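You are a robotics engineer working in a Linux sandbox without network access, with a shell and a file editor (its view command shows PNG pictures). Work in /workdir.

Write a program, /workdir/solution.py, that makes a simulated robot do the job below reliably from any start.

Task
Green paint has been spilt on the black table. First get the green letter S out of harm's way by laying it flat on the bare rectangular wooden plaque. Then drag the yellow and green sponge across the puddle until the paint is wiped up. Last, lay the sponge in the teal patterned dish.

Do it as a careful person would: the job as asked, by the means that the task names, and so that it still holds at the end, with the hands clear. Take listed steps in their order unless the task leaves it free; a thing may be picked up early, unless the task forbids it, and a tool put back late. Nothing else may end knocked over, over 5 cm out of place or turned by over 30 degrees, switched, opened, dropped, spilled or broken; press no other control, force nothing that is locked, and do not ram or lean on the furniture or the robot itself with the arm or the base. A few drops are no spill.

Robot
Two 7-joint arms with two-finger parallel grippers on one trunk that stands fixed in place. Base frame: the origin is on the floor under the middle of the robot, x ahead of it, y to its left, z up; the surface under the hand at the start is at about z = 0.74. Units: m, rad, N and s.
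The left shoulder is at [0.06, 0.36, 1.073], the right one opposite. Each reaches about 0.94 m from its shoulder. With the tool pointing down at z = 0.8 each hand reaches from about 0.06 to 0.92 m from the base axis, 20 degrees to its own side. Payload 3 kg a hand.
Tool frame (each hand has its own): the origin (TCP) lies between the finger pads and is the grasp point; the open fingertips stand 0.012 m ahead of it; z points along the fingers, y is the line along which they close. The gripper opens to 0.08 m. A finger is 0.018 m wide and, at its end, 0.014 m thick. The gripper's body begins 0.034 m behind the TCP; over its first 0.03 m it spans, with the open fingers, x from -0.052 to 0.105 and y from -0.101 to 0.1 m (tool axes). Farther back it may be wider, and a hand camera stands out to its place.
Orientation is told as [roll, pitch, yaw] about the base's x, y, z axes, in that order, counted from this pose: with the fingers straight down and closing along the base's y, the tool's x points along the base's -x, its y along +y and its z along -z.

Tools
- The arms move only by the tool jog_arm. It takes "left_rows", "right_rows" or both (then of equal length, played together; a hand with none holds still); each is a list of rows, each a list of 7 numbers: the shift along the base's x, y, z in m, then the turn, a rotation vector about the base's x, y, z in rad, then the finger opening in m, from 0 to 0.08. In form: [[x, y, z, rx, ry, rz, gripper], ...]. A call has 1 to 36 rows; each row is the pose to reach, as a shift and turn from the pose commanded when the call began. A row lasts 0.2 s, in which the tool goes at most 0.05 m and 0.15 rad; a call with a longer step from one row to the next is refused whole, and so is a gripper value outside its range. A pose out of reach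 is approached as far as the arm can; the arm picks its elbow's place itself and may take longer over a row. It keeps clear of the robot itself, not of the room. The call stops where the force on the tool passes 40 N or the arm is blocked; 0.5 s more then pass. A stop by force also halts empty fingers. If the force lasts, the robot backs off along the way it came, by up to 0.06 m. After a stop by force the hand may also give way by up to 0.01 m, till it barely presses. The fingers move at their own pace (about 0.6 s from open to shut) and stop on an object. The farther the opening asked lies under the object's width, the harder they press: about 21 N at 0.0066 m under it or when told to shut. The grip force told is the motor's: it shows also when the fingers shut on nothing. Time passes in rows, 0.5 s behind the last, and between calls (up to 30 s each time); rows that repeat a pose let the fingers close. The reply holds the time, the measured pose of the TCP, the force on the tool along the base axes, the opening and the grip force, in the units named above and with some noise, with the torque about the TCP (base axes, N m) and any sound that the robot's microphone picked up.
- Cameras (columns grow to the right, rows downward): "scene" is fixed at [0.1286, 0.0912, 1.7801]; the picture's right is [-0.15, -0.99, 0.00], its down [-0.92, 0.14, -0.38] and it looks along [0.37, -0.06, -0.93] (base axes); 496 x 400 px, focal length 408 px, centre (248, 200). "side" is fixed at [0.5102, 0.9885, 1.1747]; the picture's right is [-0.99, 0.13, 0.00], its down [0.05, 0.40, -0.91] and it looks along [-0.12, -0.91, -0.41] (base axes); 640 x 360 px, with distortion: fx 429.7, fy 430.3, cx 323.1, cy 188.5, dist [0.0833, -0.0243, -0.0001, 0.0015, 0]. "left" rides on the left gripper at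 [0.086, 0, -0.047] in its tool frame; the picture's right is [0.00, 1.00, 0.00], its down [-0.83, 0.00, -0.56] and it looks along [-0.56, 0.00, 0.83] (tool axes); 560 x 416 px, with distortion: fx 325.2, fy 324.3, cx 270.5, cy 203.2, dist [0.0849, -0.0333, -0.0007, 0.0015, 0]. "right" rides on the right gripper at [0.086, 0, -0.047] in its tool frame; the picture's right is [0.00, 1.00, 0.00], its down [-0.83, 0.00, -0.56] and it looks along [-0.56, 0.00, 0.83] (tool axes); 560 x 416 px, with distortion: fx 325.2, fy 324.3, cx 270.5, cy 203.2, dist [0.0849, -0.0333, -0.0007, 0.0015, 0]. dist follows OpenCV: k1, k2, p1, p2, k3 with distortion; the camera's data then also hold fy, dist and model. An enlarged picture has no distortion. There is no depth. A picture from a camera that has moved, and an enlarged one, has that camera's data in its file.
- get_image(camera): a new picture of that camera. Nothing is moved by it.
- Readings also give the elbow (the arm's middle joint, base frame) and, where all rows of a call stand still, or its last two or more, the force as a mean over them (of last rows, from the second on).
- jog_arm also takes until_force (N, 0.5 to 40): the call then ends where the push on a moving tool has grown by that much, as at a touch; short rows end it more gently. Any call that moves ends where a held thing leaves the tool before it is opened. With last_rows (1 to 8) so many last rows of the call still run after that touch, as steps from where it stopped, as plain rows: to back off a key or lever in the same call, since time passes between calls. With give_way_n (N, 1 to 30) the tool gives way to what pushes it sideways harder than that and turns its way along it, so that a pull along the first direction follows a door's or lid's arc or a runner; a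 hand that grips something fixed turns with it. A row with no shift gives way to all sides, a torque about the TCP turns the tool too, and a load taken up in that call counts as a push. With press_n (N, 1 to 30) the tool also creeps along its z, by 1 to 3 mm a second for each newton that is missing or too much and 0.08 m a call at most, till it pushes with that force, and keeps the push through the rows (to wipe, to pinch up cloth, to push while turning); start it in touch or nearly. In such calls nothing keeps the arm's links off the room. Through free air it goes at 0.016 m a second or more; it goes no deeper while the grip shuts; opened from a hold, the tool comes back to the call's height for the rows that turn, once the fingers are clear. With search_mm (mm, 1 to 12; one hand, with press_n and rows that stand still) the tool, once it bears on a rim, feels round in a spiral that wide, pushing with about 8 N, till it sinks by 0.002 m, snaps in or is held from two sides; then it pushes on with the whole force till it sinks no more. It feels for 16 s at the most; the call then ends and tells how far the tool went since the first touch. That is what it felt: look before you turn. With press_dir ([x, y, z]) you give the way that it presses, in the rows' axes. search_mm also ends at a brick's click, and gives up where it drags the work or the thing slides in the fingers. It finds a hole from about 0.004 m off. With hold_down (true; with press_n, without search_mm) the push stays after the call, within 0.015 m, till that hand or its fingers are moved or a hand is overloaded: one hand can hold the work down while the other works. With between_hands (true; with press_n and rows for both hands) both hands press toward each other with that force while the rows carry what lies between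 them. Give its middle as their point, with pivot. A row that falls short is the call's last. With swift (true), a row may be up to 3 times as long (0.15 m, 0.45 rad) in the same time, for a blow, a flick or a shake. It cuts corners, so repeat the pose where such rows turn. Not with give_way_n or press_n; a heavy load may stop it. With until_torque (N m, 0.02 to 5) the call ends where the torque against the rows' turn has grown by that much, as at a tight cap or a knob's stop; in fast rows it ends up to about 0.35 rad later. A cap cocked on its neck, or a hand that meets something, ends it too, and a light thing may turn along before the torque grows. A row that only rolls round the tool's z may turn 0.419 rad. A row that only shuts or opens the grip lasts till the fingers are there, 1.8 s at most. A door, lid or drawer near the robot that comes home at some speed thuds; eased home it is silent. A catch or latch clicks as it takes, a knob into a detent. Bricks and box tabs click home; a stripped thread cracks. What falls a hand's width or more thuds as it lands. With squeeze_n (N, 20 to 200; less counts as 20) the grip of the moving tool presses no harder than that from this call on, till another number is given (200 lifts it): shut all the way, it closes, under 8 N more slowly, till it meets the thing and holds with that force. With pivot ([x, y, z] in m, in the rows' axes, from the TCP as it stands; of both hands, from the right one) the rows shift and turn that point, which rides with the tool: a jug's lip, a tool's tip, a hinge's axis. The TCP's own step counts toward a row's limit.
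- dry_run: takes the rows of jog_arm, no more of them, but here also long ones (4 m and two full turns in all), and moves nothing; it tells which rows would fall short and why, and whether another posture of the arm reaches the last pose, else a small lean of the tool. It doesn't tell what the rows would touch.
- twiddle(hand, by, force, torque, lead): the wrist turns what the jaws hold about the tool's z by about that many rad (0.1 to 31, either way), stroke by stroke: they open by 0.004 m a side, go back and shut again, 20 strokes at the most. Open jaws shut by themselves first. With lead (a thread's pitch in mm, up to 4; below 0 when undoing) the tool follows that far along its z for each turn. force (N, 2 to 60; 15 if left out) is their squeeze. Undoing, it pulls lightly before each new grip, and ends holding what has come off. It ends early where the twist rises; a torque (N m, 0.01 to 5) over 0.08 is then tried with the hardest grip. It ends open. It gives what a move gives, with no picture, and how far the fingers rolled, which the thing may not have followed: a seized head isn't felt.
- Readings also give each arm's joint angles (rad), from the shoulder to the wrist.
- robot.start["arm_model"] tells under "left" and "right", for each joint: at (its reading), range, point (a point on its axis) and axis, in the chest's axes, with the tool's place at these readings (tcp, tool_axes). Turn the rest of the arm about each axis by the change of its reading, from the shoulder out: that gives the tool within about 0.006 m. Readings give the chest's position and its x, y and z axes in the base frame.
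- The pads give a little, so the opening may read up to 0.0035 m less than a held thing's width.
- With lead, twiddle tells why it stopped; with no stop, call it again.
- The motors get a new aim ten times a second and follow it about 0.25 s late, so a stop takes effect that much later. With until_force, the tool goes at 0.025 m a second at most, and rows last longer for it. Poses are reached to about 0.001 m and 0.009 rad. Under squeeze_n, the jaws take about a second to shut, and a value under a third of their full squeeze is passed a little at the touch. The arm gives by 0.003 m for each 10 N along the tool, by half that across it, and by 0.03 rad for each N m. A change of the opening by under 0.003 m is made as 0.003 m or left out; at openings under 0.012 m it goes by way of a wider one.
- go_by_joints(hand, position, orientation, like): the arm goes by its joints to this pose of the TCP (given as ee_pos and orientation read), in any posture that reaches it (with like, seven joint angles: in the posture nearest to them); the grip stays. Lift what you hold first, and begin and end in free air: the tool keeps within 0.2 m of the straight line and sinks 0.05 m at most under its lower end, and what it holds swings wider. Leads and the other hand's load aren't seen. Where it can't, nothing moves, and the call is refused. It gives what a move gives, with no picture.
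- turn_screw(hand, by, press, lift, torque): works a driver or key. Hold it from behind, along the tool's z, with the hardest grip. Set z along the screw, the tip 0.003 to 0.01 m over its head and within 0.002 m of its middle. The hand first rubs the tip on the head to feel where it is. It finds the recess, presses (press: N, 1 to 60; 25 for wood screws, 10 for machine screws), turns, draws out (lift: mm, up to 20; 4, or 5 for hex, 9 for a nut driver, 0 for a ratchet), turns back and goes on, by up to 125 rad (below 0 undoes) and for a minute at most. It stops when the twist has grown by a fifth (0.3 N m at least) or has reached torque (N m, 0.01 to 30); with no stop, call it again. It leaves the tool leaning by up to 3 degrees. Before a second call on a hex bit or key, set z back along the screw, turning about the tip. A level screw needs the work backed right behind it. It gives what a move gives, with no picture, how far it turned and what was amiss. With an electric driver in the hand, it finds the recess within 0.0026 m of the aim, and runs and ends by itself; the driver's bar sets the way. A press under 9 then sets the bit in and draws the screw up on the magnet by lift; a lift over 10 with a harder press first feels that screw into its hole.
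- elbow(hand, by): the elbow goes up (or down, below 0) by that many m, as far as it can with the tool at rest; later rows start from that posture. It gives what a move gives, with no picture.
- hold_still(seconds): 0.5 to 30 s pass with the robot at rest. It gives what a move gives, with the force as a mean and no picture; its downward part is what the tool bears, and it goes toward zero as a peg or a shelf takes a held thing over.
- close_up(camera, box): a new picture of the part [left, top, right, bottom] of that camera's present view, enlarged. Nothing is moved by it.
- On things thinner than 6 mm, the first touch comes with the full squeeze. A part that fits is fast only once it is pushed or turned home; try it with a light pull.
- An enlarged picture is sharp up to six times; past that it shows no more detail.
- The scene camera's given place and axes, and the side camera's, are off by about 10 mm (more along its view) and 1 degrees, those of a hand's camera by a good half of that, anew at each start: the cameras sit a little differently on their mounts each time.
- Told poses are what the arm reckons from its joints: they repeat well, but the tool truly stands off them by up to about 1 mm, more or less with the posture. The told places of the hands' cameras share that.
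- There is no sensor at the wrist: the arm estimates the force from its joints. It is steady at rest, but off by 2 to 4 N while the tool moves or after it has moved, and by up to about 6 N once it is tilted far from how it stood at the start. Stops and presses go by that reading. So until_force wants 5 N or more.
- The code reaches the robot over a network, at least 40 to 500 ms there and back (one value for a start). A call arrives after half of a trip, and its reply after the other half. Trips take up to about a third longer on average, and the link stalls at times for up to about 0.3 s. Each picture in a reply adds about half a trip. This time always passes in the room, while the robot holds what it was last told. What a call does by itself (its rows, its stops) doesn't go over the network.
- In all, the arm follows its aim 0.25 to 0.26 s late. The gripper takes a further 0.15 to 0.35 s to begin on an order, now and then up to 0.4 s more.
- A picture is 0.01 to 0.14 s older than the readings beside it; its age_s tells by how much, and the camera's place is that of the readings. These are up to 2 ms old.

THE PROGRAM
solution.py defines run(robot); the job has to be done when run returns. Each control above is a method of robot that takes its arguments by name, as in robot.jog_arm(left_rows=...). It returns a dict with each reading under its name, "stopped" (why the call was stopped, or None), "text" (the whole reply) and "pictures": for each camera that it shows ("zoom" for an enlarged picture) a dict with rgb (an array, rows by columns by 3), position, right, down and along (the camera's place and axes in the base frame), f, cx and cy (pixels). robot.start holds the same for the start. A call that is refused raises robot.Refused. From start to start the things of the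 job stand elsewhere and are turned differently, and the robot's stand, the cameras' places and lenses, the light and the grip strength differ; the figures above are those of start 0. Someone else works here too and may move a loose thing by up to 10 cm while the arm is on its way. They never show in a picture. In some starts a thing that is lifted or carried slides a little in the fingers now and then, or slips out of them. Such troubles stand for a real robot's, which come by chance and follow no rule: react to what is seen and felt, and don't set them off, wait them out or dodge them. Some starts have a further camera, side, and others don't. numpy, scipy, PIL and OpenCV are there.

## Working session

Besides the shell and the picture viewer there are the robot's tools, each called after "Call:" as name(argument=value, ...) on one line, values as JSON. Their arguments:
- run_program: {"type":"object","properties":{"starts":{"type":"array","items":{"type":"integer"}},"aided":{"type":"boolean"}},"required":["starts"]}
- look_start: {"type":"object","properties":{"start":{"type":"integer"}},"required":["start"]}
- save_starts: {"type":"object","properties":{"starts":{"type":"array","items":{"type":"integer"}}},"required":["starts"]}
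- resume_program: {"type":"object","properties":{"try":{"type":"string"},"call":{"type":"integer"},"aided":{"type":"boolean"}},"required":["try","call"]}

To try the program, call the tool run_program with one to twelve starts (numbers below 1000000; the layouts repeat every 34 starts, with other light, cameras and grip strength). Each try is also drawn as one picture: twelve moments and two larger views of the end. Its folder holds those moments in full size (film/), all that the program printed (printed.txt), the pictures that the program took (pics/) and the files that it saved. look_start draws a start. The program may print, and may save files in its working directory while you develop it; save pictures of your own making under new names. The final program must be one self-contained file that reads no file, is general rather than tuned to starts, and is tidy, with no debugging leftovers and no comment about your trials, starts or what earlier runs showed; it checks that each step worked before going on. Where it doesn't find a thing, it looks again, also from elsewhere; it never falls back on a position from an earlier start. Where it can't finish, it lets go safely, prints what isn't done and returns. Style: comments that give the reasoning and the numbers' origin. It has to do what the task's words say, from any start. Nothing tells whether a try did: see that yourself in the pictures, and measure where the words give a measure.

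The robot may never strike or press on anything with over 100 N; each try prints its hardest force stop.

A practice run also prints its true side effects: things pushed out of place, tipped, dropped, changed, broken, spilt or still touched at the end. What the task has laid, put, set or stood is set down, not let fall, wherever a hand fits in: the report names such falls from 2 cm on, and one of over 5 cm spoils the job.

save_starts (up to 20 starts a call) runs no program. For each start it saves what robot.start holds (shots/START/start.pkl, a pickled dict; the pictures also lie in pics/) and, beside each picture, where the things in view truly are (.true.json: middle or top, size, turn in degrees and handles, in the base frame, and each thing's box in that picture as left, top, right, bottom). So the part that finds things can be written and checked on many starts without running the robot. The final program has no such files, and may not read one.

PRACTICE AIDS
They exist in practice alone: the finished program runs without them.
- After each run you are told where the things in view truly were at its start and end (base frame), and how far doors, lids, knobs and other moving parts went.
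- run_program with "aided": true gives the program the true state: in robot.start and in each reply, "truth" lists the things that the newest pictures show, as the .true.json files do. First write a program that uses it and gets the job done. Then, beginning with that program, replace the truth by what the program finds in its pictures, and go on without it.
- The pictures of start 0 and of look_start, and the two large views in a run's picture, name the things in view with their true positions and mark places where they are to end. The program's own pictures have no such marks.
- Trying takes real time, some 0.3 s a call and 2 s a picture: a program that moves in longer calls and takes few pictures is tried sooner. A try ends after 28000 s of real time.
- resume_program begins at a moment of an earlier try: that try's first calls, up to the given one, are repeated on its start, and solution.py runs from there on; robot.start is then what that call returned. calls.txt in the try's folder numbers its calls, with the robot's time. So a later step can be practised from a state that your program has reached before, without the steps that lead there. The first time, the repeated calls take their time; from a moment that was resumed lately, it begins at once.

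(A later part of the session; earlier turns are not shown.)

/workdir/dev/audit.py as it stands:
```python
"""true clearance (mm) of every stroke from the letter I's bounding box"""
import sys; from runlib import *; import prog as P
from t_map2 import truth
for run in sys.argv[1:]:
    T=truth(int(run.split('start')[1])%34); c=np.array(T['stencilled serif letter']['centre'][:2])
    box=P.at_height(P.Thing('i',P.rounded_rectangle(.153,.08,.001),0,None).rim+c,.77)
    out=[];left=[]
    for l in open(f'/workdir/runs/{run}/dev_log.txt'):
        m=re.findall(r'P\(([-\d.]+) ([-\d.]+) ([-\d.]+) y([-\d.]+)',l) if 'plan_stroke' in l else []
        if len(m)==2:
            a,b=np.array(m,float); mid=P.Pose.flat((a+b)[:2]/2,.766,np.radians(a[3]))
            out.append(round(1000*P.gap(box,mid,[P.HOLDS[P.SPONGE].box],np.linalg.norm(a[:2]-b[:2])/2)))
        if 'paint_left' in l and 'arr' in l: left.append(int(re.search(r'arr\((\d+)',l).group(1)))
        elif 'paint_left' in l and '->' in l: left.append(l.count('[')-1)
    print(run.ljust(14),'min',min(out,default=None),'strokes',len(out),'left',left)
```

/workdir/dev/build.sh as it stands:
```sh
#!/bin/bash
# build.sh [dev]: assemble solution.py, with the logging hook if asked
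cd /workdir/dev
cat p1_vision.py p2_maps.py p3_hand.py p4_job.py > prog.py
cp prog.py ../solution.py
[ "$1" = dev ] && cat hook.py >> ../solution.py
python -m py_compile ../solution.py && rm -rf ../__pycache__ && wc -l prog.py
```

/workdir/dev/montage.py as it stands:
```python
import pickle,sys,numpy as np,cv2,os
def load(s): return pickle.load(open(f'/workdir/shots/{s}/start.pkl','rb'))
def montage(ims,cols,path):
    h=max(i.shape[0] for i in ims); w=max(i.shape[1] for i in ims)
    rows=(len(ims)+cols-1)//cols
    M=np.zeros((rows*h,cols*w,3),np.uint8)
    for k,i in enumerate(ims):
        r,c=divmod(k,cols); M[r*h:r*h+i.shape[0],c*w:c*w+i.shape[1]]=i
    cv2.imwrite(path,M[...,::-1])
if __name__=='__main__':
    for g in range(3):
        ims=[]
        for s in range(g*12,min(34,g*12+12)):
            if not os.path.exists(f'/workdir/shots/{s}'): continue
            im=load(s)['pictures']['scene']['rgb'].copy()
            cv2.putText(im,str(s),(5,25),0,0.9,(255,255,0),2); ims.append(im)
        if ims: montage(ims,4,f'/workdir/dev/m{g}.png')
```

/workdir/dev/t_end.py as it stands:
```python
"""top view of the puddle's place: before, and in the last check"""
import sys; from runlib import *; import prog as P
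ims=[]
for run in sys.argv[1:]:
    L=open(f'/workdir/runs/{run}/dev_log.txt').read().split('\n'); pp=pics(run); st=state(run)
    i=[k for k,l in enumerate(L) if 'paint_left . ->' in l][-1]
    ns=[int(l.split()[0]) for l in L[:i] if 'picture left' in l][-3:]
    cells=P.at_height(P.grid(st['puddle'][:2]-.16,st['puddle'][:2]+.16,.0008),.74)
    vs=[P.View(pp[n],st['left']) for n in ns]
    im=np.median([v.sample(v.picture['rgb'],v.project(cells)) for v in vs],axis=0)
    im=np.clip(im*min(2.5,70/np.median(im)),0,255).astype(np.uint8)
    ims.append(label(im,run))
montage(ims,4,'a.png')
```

```bash
cd /workdir/dev && cat p4_job.py
```

```text
# --------------------------------------------------------------------- job

# How a thing is held. grip: the hand's pose in its frame. wide, shut, loose:
# the openings to go down with, to hold it, and to let it go. ease: the rise
# between touching down and letting go. carry: the least TCP height for
# carrying. box: the room that it takes, given as in BODY.
Hold = namedtuple("Hold", "grip wide shut loose ease carry box")

HOLDS = {
    # The letter is wider than the gripper opens, so a finger goes into each of
    # its two bays (3 mm to spare) and they pinch the 0.028 spine between. It is
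    # carried just over the things that stand round it, of which a tub is 0.054 high.
    LETTER: Hold(Pose(np.array([-0.003, 0.0, 0.022]), about_z(np.radians(-104))),
                 0.0355, 0.0, 0.033, 0.0, TABLE + 0.085, (0.0, 0.07, 0.08, -0.022)),
    # The sponge is pinched across its width with about 7 N, which leaves its
    # face flat, and so high that the fingertips stay clear of table and dish.
    # Eased up by 3 mm they are over the dish's rim, and can't wedge in it as they open.
    SPONGE: Hold(Pose(np.array([0.0, 0.0, 0.026]), about_z(0.0)),
                 0.076, 0.038, 0.068, 0.003, TABLE + 0.06, (0.0, 0.047, 0.034, -0.026)),
}

TRIES = 10      # at each step; enough for a few mishaps and several rounds of wiping
FEW = 6         # so many cells of paint are a drop or two, or the camera's grain
SWATH = 0.037   # half the width that a stroke is counted on to clean; the sponge's is 0.046


class Job:
    def __init__(self, robot):
        self.robot = robot
        self.left, self.right = Hand(robot, "left"), Hand(robot, "right")
        self.scene = None
        self.known = {}                     # the pose at which each thing was last seen
        self.laid = set()                   # the things that were set down by hand, and not dropped
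        self.obstacles = np.empty((0, 3))   # points of what stands on the table
        self.crumbs = np.empty((0, 3))      # and of the specks that lie round the puddle
        self.dish_mapped = False            # whether what stands round the dish is among them
        self.blocked = []                   # hand poses at which a descent met something
        self.puddle = None                  # the middle of the spill
        self.to_wipe = None                 # points of paint that the sponge has yet to pass over
        self.upset = False                  # whether a setback has left the hands just anywhere

    # ---- finding things

    def overview(self):
        for hand in (self.left, self.right):
            hand.park()
        self.scene = View(self.robot.get_image(camera="scene")["pictures"]["scene"], np.zeros(6))
        return [self.scene]

    def look_around(self, hand, pose, step):
        """Views all round, from turning the hand on the spot."""
        views, middle = [], pose.yaw - hand.twist(pose)
        for twist in np.arange(-2.4, 2.41, step) * (1 if hand.twist(pose) < 0 else -1):
            turned = Pose(pose.place, about_z(middle + twist))
            if hand.load:
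                self.carry(hand, turned, pose.place[2])
            else:
                hand.travel(turned)
            views.append(hand.look())
        return views

    def outlooks(self, hand, fresh=False):
        """Sets of views to look for something in, the cheapest first."""
        if self.scene and not fresh:
            yield [self.scene]
        yield self.overview()
        for y in (0.0, 0.35 * hand.sign):
            yield self.look_around(hand, Pose.flat([0.55, y], TABLE + 0.33, 0.0), 1.2)

    def find(self, hand, thing):
        """Measure the thing's pose with the empty hand, wherever it lies now."""
        def guesses():
            if thing in self.known:
                yield self.known[thing].place
            for views in self.outlooks(hand, fresh=thing in self.known):
                found = detect(thing, views)
                if found:
                    yield found.pose.place

        for place in guesses():
            found = self.measure(hand, thing, place)
            if found and found.support > 0.4 and np.linalg.norm((found.pose.place - place)[:2]) > 0.04:
                found = self.measure(hand, thing, found.pose.place)   # the first view was not aimed at it
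            if found and found.sound:
                hand.calibrated = True
                self.known[thing] = found.pose
                return found.pose
        raise Setback(f"the {thing.name} was not found")

    def measure(self, hand, thing, place):
        """Fit the thing to views from two sides; from three, to calibrate the camera."""
        lowest = TABLE + (0.28 if thing is DISH else 0.16)   # from where it just fills the view
        sides = [(0.10, 0.4), (0.05, -0.5), (0.0, -1.4)] if not hand.calibrated else [(0.08, 0.2), (0.03, -1.2)]
        area, views = around(place, 0.25), []
        for rise, turn in sides:
            views.append(hand.look_at(at_height(place, TABLE), lowest + rise, turn * hand.sign))
            if thing is PLAQUE and LETTER in self.known:
                views[-1].block(views[-1].silhouette(LETTER, self.known[LETTER]), 3)
            found = detect(thing, views[-1:], area)
            if found is None:
                return None
            place = found.pose.place
        if hand.calibrated:
            return detect_anyhow(thing, views, around(place, 0.14))
        return calibrate(thing, found.pose, views)

    def still_there(self, hand, thing, support, shift):
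        """Whether the hand sees so large a share of the thing's edges, within
        this shift of where it was last seen."""
        found = fit(thing, self.known[thing], [hand.look()], reaches=(0.006, 0.003, 0.002))
        return found.support > support and lies_alike(found.pose, self.known[thing], shift)

    def survey(self, hand, centre, afresh=False):
        """Add what stands under and ahead of the hand at this pose to the map, or start a new one."""
        centre, views = hand.within_reach(centre, 0.04), []
        for offset in ([0.03, 0.0, 0.0], [-0.03, 0.05, 0.0], [-0.03, -0.05, 0.0]):
            hand.travel(Pose(centre.to_base(offset), centre.turn))
            views.append(hand.look())
        points, sponge = standing_points(views, centre.to_base([0.15, 0.0, 0.0])), detect(SPONGE, views)
        if sponge and sponge.sound:
            self.known[SPONGE] = sponge.pose
        # The sponge won't stay, so it is left out, with the 0.02 by which the map blurs it.
        # So is the air over the letter, where its repeating pattern makes for false matches.
        for thing, margin in ((SPONGE, 0.02), (LETTER, 0.0)):
            if thing in self.known:
                offsets = np.abs(self.known[thing].from_base(points)[:, :2])
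                points = points[(offsets > thing.outline.max(axis=0) + margin).any(axis=1)]
        self.obstacles = points if afresh else np.vstack([self.obstacles, points])

    # ---- moving things

    def roomiest(self, hand, poses, costs):
        """Of the hand's poses, the one that best combines room round the gripper
        (15 mm is plenty) with a low cost, which is given in m of room."""
        def worth(option):
            pose, cost = option
            tried = any(pose.distance(other) < 0.012 for other in self.blocked)
            return min(gap(self.obstacles, pose, BODY), 0.015) - cost - 0.02 * tried

        options = [(pose, cost) for pose, cost in zip(poses, costs) if hand.reaches(pose)]
        if not options:
            raise Setback(f"the {hand.side} hand does not reach there")
        return max(options, key=worth)[0]

    def reach_round(self, hand, thing, grip, opening):
        """Bring the fingers down to this pose in the thing's frame, or to the
        same turned half round. Returns the one that was taken."""
        pose, grips = self.known[thing], [grip, half_turned(grip)]
        goals = [pose.then(option) for option in grips]
        goal = self.roomiest(hand, goals, [0.001 * abs(hand.twist(option)) for option in goals])
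        grip, hand.opening = grips[goal is goals[1]], opening
        # Two looks on the way down: someone may just be moving the thing.
        for rise, go in ((0.06, hand.travel), (0.033, hand.move)):
            go(pose.then(grip.raised(rise)))
            if not self.still_there(hand, thing, 0.35, 0.005):
                raise Setback(f"the {thing.name} has moved")
        # The force reading drifts, so only a touch that is felt twice counts.
        if hand.feel(goal, 8) > 0.003 and hand.feel(goal, 8) > 0.005:
            self.blocked.append(goal)
            raise Setback(f"the fingers met something on their way round the {thing.name}")
        return grip

    def pick(self, hand, thing):
        hold = HOLDS[thing]
        grip = self.reach_round(hand, thing, hold.grip, hold.wide)
        hand.set_fingers(hold.shut)
        if not hand.holding:
            raise Setback(f"the fingers closed without the {thing.name}")
        hand.load, hand.grip, hand.taken_at = thing, grip, self.known[thing].then(grip)
        self.laid.discard(thing)
        hand.move(hand.aim.at(max(hold.carry, hand.aim.place[2] + 0.03)), step=0.015)

    def can_pick(self, hand, thing):
        """The map has things up to 0.008 too high."""
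        pose = self.known[thing].then(HOLDS[thing].grip)
        return any(hand.reaches(p) and gap(self.obstacles, p, BODY) > -0.009 for p in (pose, half_turned(pose)))

    def draw_letter_near(self, hand):
        """Slide the letter 0.05 toward the robot, with one finger hooked into its
        nearer bay. That, and a lean of 10 degrees, give the hand 0.08 more reach."""
        if self.known[LETTER].place[0] < 0.55:   # any nearer, and it would come to the table's edge
            raise Setback("there is no room to take hold of the letter")
        hold, opening = HOLDS[LETTER], 0.055   # the other finger then clears the letter's end
        side = np.sign(self.known[LETTER].then(hold.grip).from_base(hand.shoulder)[1])
        # A finger's middle lies 0.007 beyond the opening. It goes 0.011 deep.
        bay = hold.grip.then(Pose(np.array([0.0, side * (hold.wide / 2 + 0.007), 0.002]),
                                  Rotation.from_rotvec([-side * np.radians(10), 0.0, 0.0])))
        self.reach_round(hand, LETTER, Pose(bay.to_base([0.0, side * (opening / 2 + 0.007), 0.006]), bay.turn), opening)
        hand.feel(Pose(hand.aim.place - [0.055, 0.0, 0.0], hand.aim.turn), 10)
        hand.move(hand.aim.raised(0.07), step=0.008)
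        hand.set_fingers(0.08)

    def carry(self, hand, goal, lowest=TABLE):
        """Bring the load over the goal, as low as the map allows: should it
        slip, it then has not far to fall."""
        hold, heights = HOLDS[hand.load], []
        path = [hand.aim] + hand.line(hand.aim, goal, 0.02)
        for pose in path:
            heights.append(max(lowest, hold.carry))
            while heights[-1] < TRAVEL and gap(self.obstacles, pose.at(heights[-1]), BODY + [hold.box]) < 0.008:
                heights[-1] += 0.01
        # The arm cuts corners, so it rises two steps early and sinks two steps late.
        hand.move(*map(Pose.at, path, maximum_filter1d(heights, 5)), step=0.025)

    def touch_down(self, hand, goal):
        """Lower the load till it bears. It may have slid 0.02 down in the fingers, or 0.01 up."""
        floor = goal.raised(-0.012)
        short = hand.feel(floor)
        if short > 0.016:   # higher than expected, so maybe just drift of the force reading
            short = hand.feel(floor)
        if short > 0.032:
            self.blocked.append(goal)
            raise Setback(f"something is in the way of the {hand.load.name}")
        if short < 0.0015:
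            raise Setback(f"there is nothing under the {hand.load.name}")

    @staticmethod
    def release(hand):
        hold, hand.load = HOLDS[hand.load], None
        hand.move(hand.aim.raised(hold.ease))
        hand.set_fingers(max(hold.loose, hand.width + 0.005))
        hand.move(hand.aim.raised(0.04), step=0.008)
        hand.set_fingers(0.08)

    def place_on(self, hand, support):
        """The hand's pose that lays its load along the support. In the dish the
        sponge can lie off the middle and a little askew, to make room for the gripper."""
        if support is PLAQUE:
            lies = [(Pose.flat([0.0, 0.0], PLAQUE.height, 0.0), 0.0)]
        else:
            lies = [(Pose.flat([x, 0.0], DISH_FLOOR, yaw), 0.1 * abs(x) + 0.025 * abs(yaw))
                    for x in np.linspace(-0.042, 0.042, 13) for yaw in np.linspace(-0.24, 0.24, 7)]
        lies += [(half_turned(lie), cost) for lie, cost in lies]
        poses = [self.known[support].then(lie).then(hand.grip) for lie, _ in lies]
        return self.roomiest(hand, poses, [cost + 0.0005 * abs(hand.twist(pose))
                                           for pose, (_, cost) in zip(poses, lies)])

    def lay(self, hand, support):
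        """Lay the load on the support, after seeing that this is still in its place."""
        thing, goal = hand.load, self.place_on(hand, support)
        # The load leaves the camera a mere strip of view. From this far along the
        # hand's x off its middle, the strip shows the support's sides and an end.
        peek = 0.0 if support is PLAQUE else -0.04
        over = Pose(self.known[support].place + goal.turn.apply([peek, 0.0, 0.0]), goal.turn)
        self.carry(hand, hand.within_reach(over.at(HOLDS[thing].carry), 0.0))
        if not self.still_there(hand, support, 0.65, 0.008):
            views = self.look_around(hand, hand.within_reach(goal.at(TABLE + 0.11), 0.0), 0.48)
            found = detect(support, views, around(goal.place, 0.3))
            if found is None or found.support < 0.4:
                raise Setback(f"the {support.name} is no longer in view")
            if not lies_alike(found.pose, self.known[support], 0.006):
                self.known[support] = found.pose
                raise Setback(f"the {support.name} has moved")
        self.carry(hand, goal)
        self.touch_down(hand, goal)
        self.known[thing] = hand.pose.then(hand.grip.inverse())
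        self.release(hand)
        self.laid.add(thing)

    def fetch(self, hand, thing):
        if not hand.load:
            self.find(hand, thing)
            self.pick(hand, thing)

    # ---- wiping

    def paint_views(self, place):
        """The left hand's views of a place from four sides. Between them the lamps'
        reflections shift by their own width, so that two views of each spot are clear."""
        return [self.left.look_at(place, TABLE + 0.27, turn) for turn in (0.7, -0.1, -0.9, -1.7)]

    def find_puddle(self):
        """Measure the puddle, and map what stands round it."""
        for views in self.outlooks(self.left):
            rough = puddle_in(views, at_height(grid(*WORK_AREA, CELL), TABLE))
            if rough is None:
                continue
            place = rough.mean(axis=0)
            close_views = self.paint_views(place)
            points = puddle_in(close_views, table_around(place, 0.16))
            if points is not None:
                middle = points.mean(axis=0)
                self.survey(self.left, self.left.vantage(middle, TABLE + 0.32, 0.0), afresh=True)
                self.left.park()
                # Glints on the wet paint pass for things that stand or lie there.
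                wet = cKDTree(points[:, :2])
                self.obstacles, self.crumbs = (found[wet.query(found[:, :2])[0] > 0.004] for found in
                                               (self.obstacles, crumbs_in(close_views, table_around(middle, 0.25))))
                self.puddle, self.to_wipe = middle, points
                return
        raise Setback("the puddle was not found")

    def paint_left(self):
        """Points of the paint that is still on the table."""
        # The sponge waits toward the dish. The wrists need about 0.28 to pass each other.
        hand, away = self.right, self.known[DISH].place - self.puddle
        place, turns = self.puddle + 0.34 * away / np.linalg.norm(away), np.radians(np.arange(-90, 91, 15))
        poses = [Pose.flat(place, HOLDS[SPONGE].carry, hand.aim.yaw + turn) for turn in turns]
        self.carry(hand, self.roomiest(hand, poses, 0.001 * np.abs(turns)))
        views = self.paint_views(self.puddle)
        self.left.park()
        for view in views:   # the other letters have patterns of much the same green
            standing = np.zeros(view.usable.shape, np.uint8)
            for pixel in np.clip(np.nan_to_num(view.project(self.obstacles), nan=-99), -99, 9999):
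                cv2.circle(standing, (int(pixel[0]), int(pixel[1])), 4, 1, -1)
            view.block(cv2.morphologyEx(standing, cv2.MORPH_CLOSE, view.square(0.06)), 2)   # the map has holes
        cells = table_around(self.puddle, 0.17)
        return cells[(showing(views, cells, paint) > 0) & (np.linalg.norm(cells - self.puddle, axis=-1) < 0.17)]

    def plan_stroke(self, points):
        """The stroke that passes over most of the points and touches nothing:
        its first and last pose and which points it covers, or None.

        It runs along the line that the fingers close on, so that a finger pushes
        the sponge, and if there is room, from dry table to dry table."""
        hand, hold, options = self.right, HOLDS[SPONGE], []
        for yaw in np.radians(np.arange(0, 360, 15)):
            frame = Pose.flat(points.mean(axis=0), TABLE + hold.grip.place[2], yaw)
            across, along = frame.from_base(points)[:, :2].T
            for lane in np.arange(across.min() - SWATH, across.max() + SWATH, 0.005):
                covered = np.abs(across - lane) < SWATH
                if not covered.any():
                    continue
                gain = covered.sum() * (1 - 3 * abs(across[covered].mean() - lane) - np.ptp(along[covered]))
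                # The sponge reaches 0.032 ahead of the TCP; a shorter lead is a poorer stroke.
                for lead, worth in ((0.04, 1.0), (0.02, 0.4)):
                    ends = [frame.to_base([lane, y, 0.0])
                            for y in (along[covered].min() - lead, along[covered].max() + lead)]
                    options.append((gain * worth - 0.01 * abs(hand.twist(frame)), ends, frame.turn, covered))
        options.sort(key=lambda option: -option[0])
        near = self.obstacles[np.linalg.norm(self.obstacles - self.puddle, axis=1) < 0.4]
        # Crumbs are left where they lie, unless the paint can't be got at otherwise.
        for avoided in (np.vstack([near, self.crumbs]), near):
            for _, ends, turn, covered in options:
                # Paint is pushed away from the robot, since the table's edge is on its side.
                first, last = (Pose(end, turn) for end in sorted(ends, key=lambda end: end[0]))
                middle, sweep = Pose(np.mean(ends, axis=0), turn), np.linalg.norm(ends[1] - ends[0]) / 2
                if all(map(hand.reaches, (first, last))) and gap(avoided, middle, BODY + [hold.box], sweep) > 0.004:
                    return first, last, covered
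        return None

    def stroke(self, first, last):
        """Drag the sponge there and back, pressed down with 6 N, at 0.03 m/s."""
        hand = self.right
        self.carry(hand, first)
        self.touch_down(hand, first)
        way = last.place - first.place
        for goal in (last, Pose(first.place + 0.04 * way / np.linalg.norm(way), first.turn)):
            stopped = hand.follow(hand.line(hand.aim, goal.at(hand.aim.place[2]), 0.006), press_n=6)
            if stopped:
                raise Setback(f"a stroke ended early: {stopped}")
        hand.move(hand.aim.at(HOLDS[SPONGE].carry), step=0.015)

    # ---- the three steps; each does what is due, and tells whether it has seen the result

    def letter_on_plaque(self):
        hand = self.left
        if not hand.load:
            letter, plaque = self.find(hand, LETTER), self.find(hand, PLAQUE)
            x, y, z = plaque.from_base(letter.place)
            # The letter is as wide as the plaque, so it is to lie along it and in its middle.
            if (LETTER in self.laid and letter.tilt < 0.04 and abs(z - PLAQUE.height) < 0.004
                    and np.hypot(x, y) < 0.015 and abs(wrap(letter.yaw - plaque.yaw, np.pi)) < 0.25):
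                hand.park()
                return True
            self.survey(hand, hand.vantage(letter.place, TABLE + 0.32, 0.0), afresh=True)
            if not self.can_pick(hand, LETTER):
                self.draw_letter_near(hand)
                return False
            self.pick(hand, LETTER)
        self.lay(hand, PLAQUE)
        return False

    def paint_wiped(self):
        hand = self.right
        if self.puddle is None:
            self.find_puddle()
        if not self.dish_mapped:
            self.find_dish()
        self.fetch(hand, SPONGE)
        while len(self.to_wipe) > FEW:
            plan = self.plan_stroke(self.to_wipe)
            if plan is None:
                break
            first, last, covered = plan
            self.stroke(first, last)
            self.to_wipe = self.to_wipe[~covered]
        self.to_wipe = self.paint_left()
        return len(self.to_wipe) <= FEW

    def find_dish(self):
        hand = self.right
        place = self.find(hand, DISH).place
        # From this high the rim of a crate beside the dish is well in view.
        self.survey(hand, Pose.flat(place, TABLE + 0.43, hand.bearing(place)))
        self.dish_mapped = True

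    def sponge_in_dish(self):
        hand = self.right
        if not hand.load:
            dish, sponge = self.find(hand, DISH), self.find(hand, SPONGE)
            x, y, z = dish.from_base(sponge.place)
            # So it lies on the dish's flat, and not propped on its rim.
            if SPONGE in self.laid and abs(x) < 0.055 and abs(y) < 0.015 and z < 0.014 and sponge.tilt < 0.2:
                hand.park()
                return True
            self.pick(hand, SPONGE)
        self.lay(hand, DISH)
        return False

    # ---- keeping at it

    def recover(self, hand):
        """Get the hand clear, straight up. If it is empty, it also leaves the field to the other."""
        if hand.load:
            hand.move(hand.aim.at(max(hand.aim.place[2], HOLDS[hand.load].carry)), step=0.015)
            return
        hand.follow(hand.line(hand.aim, hand.aim.at(max(hand.aim.place[2], TABLE + 0.1)), 0.015))
        hand.set_fingers(0.08)
        hand.park()

    def persist(self, step):
        """Repeat the step till it has seen its result. Returns whether it did."""
        for _ in range(TRIES):
            try:
                if self.upset:
                    self.upset = False
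                    self.recover(self.left)
                    self.recover(self.right)
                if step():
                    return True
            # The last two come from numpy and OpenCV where a measurement makes no sense.
            except (Setback, self.robot.Refused, ValueError, cv2.error) as setback:
                print(setback)
                self.upset = True
        return False

    def withdraw(self):
        """Put back whatever is still held, and take the hands out of the way."""
        for hand in (self.left, self.right):
            if hand.load:
                self.carry(hand, hand.taken_at)
                self.touch_down(hand, hand.taken_at)
                self.release(hand)
            hand.park()
        return True


def run(robot):
    job = Job(robot)
    # Nothing else is begun while the letter is in harm's way. Once it is safe,
    # the sponge goes into its dish even if some paint has to stay.
    letter = job.persist(job.letter_on_plaque)
    wiped = letter and job.persist(job.paint_wiped)
    sponge = letter and job.persist(job.sponge_in_dish)
    letter = letter and job.persist(job.letter_on_plaque)   # it has to be there still
    job.persist(job.withdraw)
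    undone = [what for done, what in ((letter, "the letter S is not on the plaque"),
                                      (wiped, "the paint is not all wiped up"),
                                      (sponge, "the sponge is not in the dish")) if not done]
    print("Not done: " + "; ".join(undone) if undone else "Done.")
```

```bash
cd /workdir/dev && python t_end.py $(ls ../runs | grep ^022) ; python audit.py $(ls ../runs | grep ^022)
```

```text
022_start142   min 17 strokes 5 left [329, 0]
022_start146   min 13 strokes 6 left [306, 0]
022_start148   min 14 strokes 6 left [318, 0]
022_start152   min 18 strokes 4 left [400, 4]
022_start156   min 14 strokes 5 left [322, 1]
022_start159   min 14 strokes 4 left [344, 0]
022_start162   min 19 strokes 4 left [335, 1]
022_start164   min 4 strokes 5 left [279, 0]
022_start165   min 13 strokes 4 left [331, 0]
022_start176   min 14 strokes 6 left [326, 0]
022_start180   min 13 strokes 4 left [367, 0]
022_start184   min 4 strokes 4 left [280, 0]
```

View /workdir/dev/a.png

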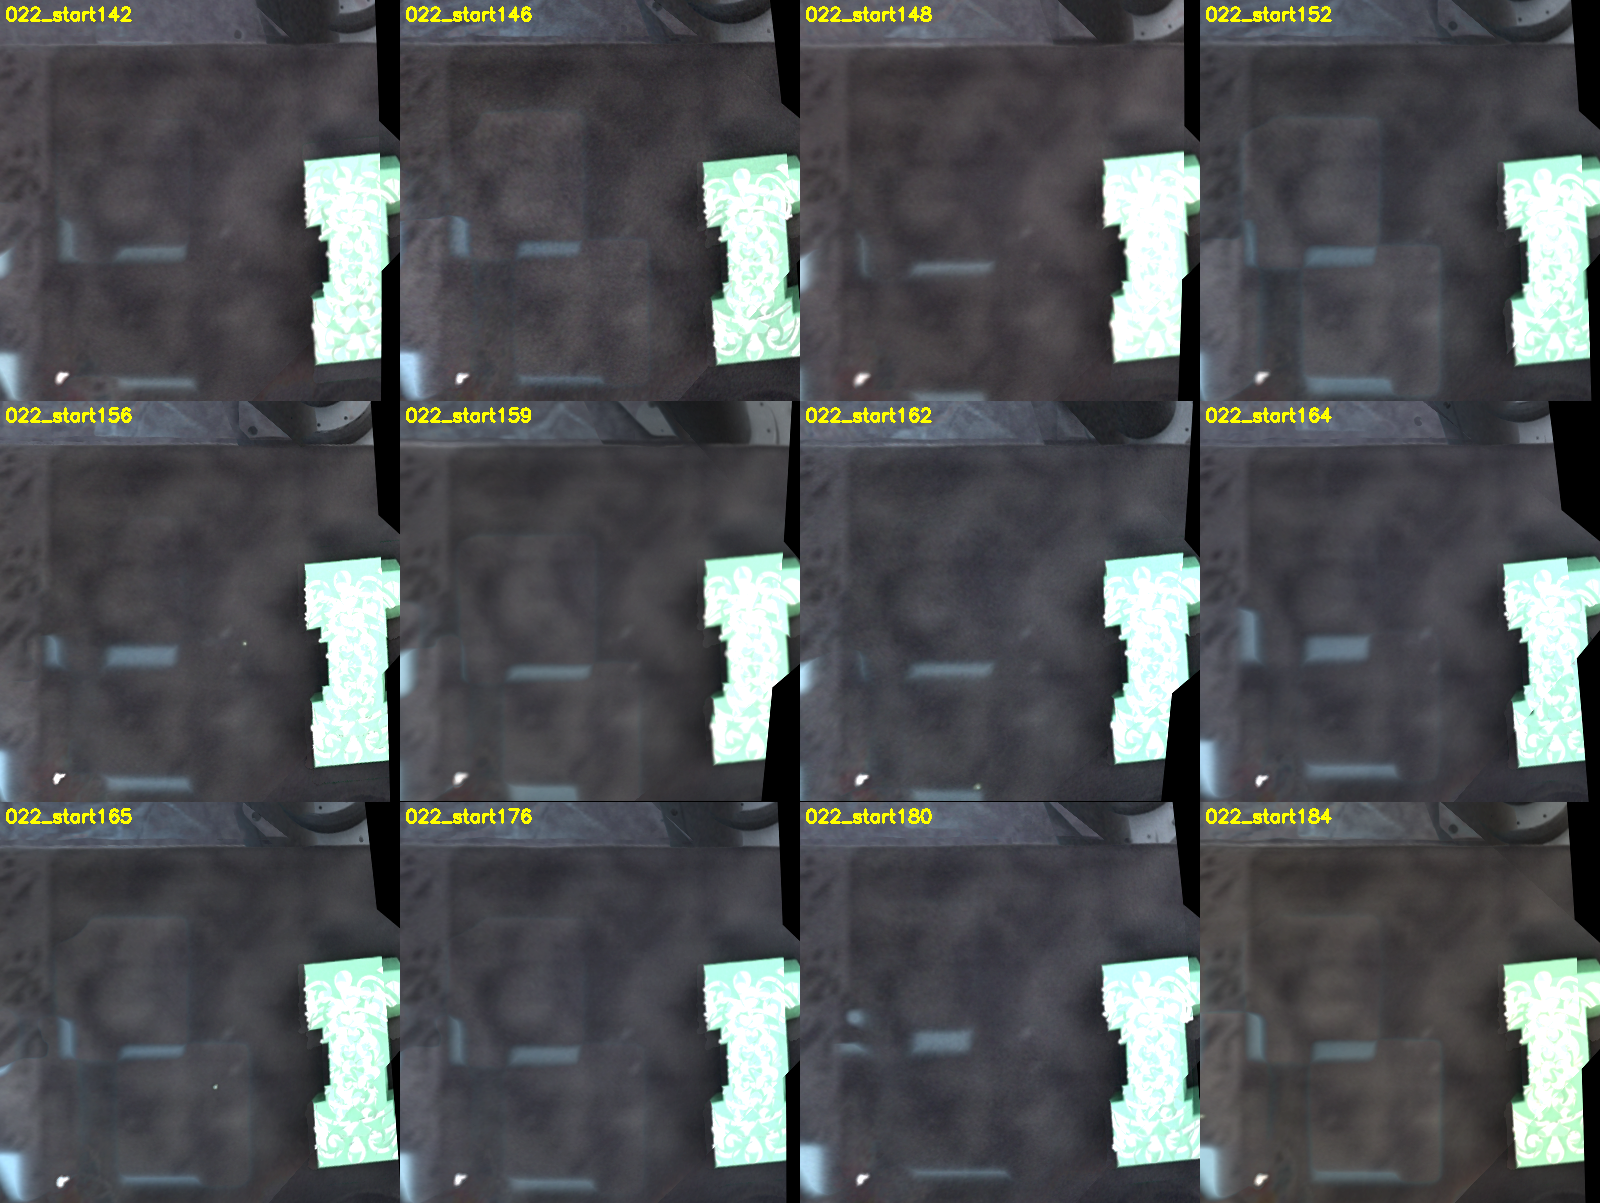

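```bash
cd /workdir/dev && ./build.sh && cd .. && awk 'length>120{print FILENAME": "FNR": "length}' solution.py; python - <<'E'
import ast,re,collections
src=open('/workdir/solution.py').read()
t=ast.parse(src)
names=[]
for n in ast.walk(t):
    if isinstance(n,(ast.FunctionDef,ast.ClassDef)): names.append(n.name)
for n in t.body:
    if isinstance(n,ast.Assign):
        for x in n.targets:
            if isinstance(x,ast.Name): names.append(x.id)
    if isinstance(n,(ast.Import,ast.ImportFrom)):
        for a in n.names: names.append(a.asname or a.name)
for nm in names:
    if len(re.findall(r'\b'+nm+r'\b',src))<2: print('unused',nm)
attrs=collections.Counter(re.findall(r'self\.(\w+)',src))
for a,c in attrs.items():
    if len(re.findall(r'\.'+a+r'\b',src))<2: print('attr once',a)
print(re.findall(r'.*(?:open\(|print\(|truth|pickle|imwrite|imread).*',src))
E
python -m pyflakes solution.py 2>&1 | head; tail -5 solution.py; md5sum solution.py; cp solution.py dev/final_v1.py
```

```text
1181 prog.py
attr once overview
attr once place_on
attr once can_pick
attr once draw_letter_near
attr once find_puddle
attr once find_dish
attr once fetch
attr once plan_stroke
attr once stroke
attr once paint_left
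['                print(setback)', '    print("Not done: " + "; ".join(undone) if undone else "Done.")']
python3.13: No module named pyflakes
    job.persist(job.withdraw)
    undone = [what for done, what in ((letter, "the letter S is not on the plaque"),
                                      (wiped, "the paint is not all wiped up"),
                                      (sponge, "the sponge is not in the dish")) if not done]
    print("Not done: " + "; ".join(undone) if undone else "Done.")
776411ba4abba222d1c8a38abd5aba52  solution.py
```

```bash
cd /workdir/dev && cat t_end.py; cat runlib.py; ls ../runs/022_start184; ls ../runs/022_start184/pics | tail -20
```

```text
"""top view of the puddle's place: before, and in the last check"""
import sys; from runlib import *; import prog as P
ims=[]
for run in sys.argv[1:]:
    L=open(f'/workdir/runs/{run}/dev_log.txt').read().split('\n'); pp=pics(run); st=state(run)
    i=[k for k,l in enumerate(L) if 'paint_left . ->' in l][-1]
    ns=[int(l.split()[0]) for l in L[:i] if 'picture left' in l][-3:]
    cells=P.at_height(P.grid(st['puddle'][:2]-.16,st['puddle'][:2]+.16,.0008),.74)
    vs=[P.View(pp[n],st['left']) for n in ns]
    im=np.median([v.sample(v.picture['rgb'],v.project(cells)) for v in vs],axis=0)
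    im=np.clip(im*min(2.5,70/np.median(im)),0,255).astype(np.uint8)
    ims.append(label(im,run))
montage(ims,4,'a.png')
import sys,glob,json,pickle,re
sys.path.insert(0,'/workdir/dev')
import numpy as np, cv2
from montage import montage
def pics(run):
    """call number -> picture dict"""
    d='/workdir/runs/'+run
    calls=[int(l.split()[0]) for l in open(d+'/calls.txt') if 'get_image' in l or 'close_up' in l]
    fs=sorted(f for f in glob.glob(d+'/pics/*.png') if not f.split('/')[-1].startswith('000'))
    out={}
    for n,f in zip(calls[-len(fs):],fs):
        p=json.load(open(f[:-4]+'.json')); p={k:(np.array(v) if isinstance(v,list) else v) for k,v in p.items()}
        p['rgb']=cv2.imread(f)[...,::-1].copy(); p['cam']=f[:-4].split('_')[-1]; out[n]=p
    return out
def state(run): return pickle.load(open('/workdir/runs/'+run+'/state.pkl','rb'))
def label(im,t):
    im=im.copy(); cv2.putText(im,str(t),(5,20),0,0.6,(255,255,0),2); return im
def overlay(thing,pose,v,zoom=2,size=140):
    import prog
    e=prog.find_edges(thing,pose,v,.003); m=np.abs(prog.misses(e,pose))<1.0+.001*v.pixels_per_m
    im=cv2.resize((v.picture['rgb']*(.5+.5*v.usable[...,None])).astype(np.uint8),None,fx=zoom,fy=zoom,interpolation=cv2.INTER_CUBIC)
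    z=lambda p:(int((p[0]+.5)*zoom),int((p[1]+.5)*zoom))
    for h in (0,thing.height):
        for p in v.project(pose.to_base(prog.at_height(thing.rim,h))): cv2.circle(im,z(p),0,(255,0,255),-1)
    for p,g in zip(e.pixels,m): cv2.circle(im,z(p),1,(255,255,255) if g else (255,0,0),-1)
    c=z(v.project(pose.to_base([0,0,thing.height/2]))); s=size*zoom
    im=cv2.copyMakeBorder(im,s,s,s,s,cv2.BORDER_CONSTANT)
    return im[c[1]:c[1]+2*s,c[0]:c[0]+2*s]
if __name__=='__main__':
    P=pics(sys.argv[1]); montage([label(P[int(n)]['rgb'],n) for n in sys.argv[3:]],int(sys.argv[2]),'/workdir/dev/a.png')
calls.txt
dev_log.txt
film
film.png
pics
printed.txt
solution.py
state.pkl
182_left.json
182_left.png
185_right.json
185_right.png
194_right.json
194_right.png
196_right.json
196_right.png
198_right.json
198_right.png
201_right.json
201_right.png
204_left.json
204_left.png
206_left.json
206_left.png
208_left.json
208_left.png
211_left.json
211_left.png
```

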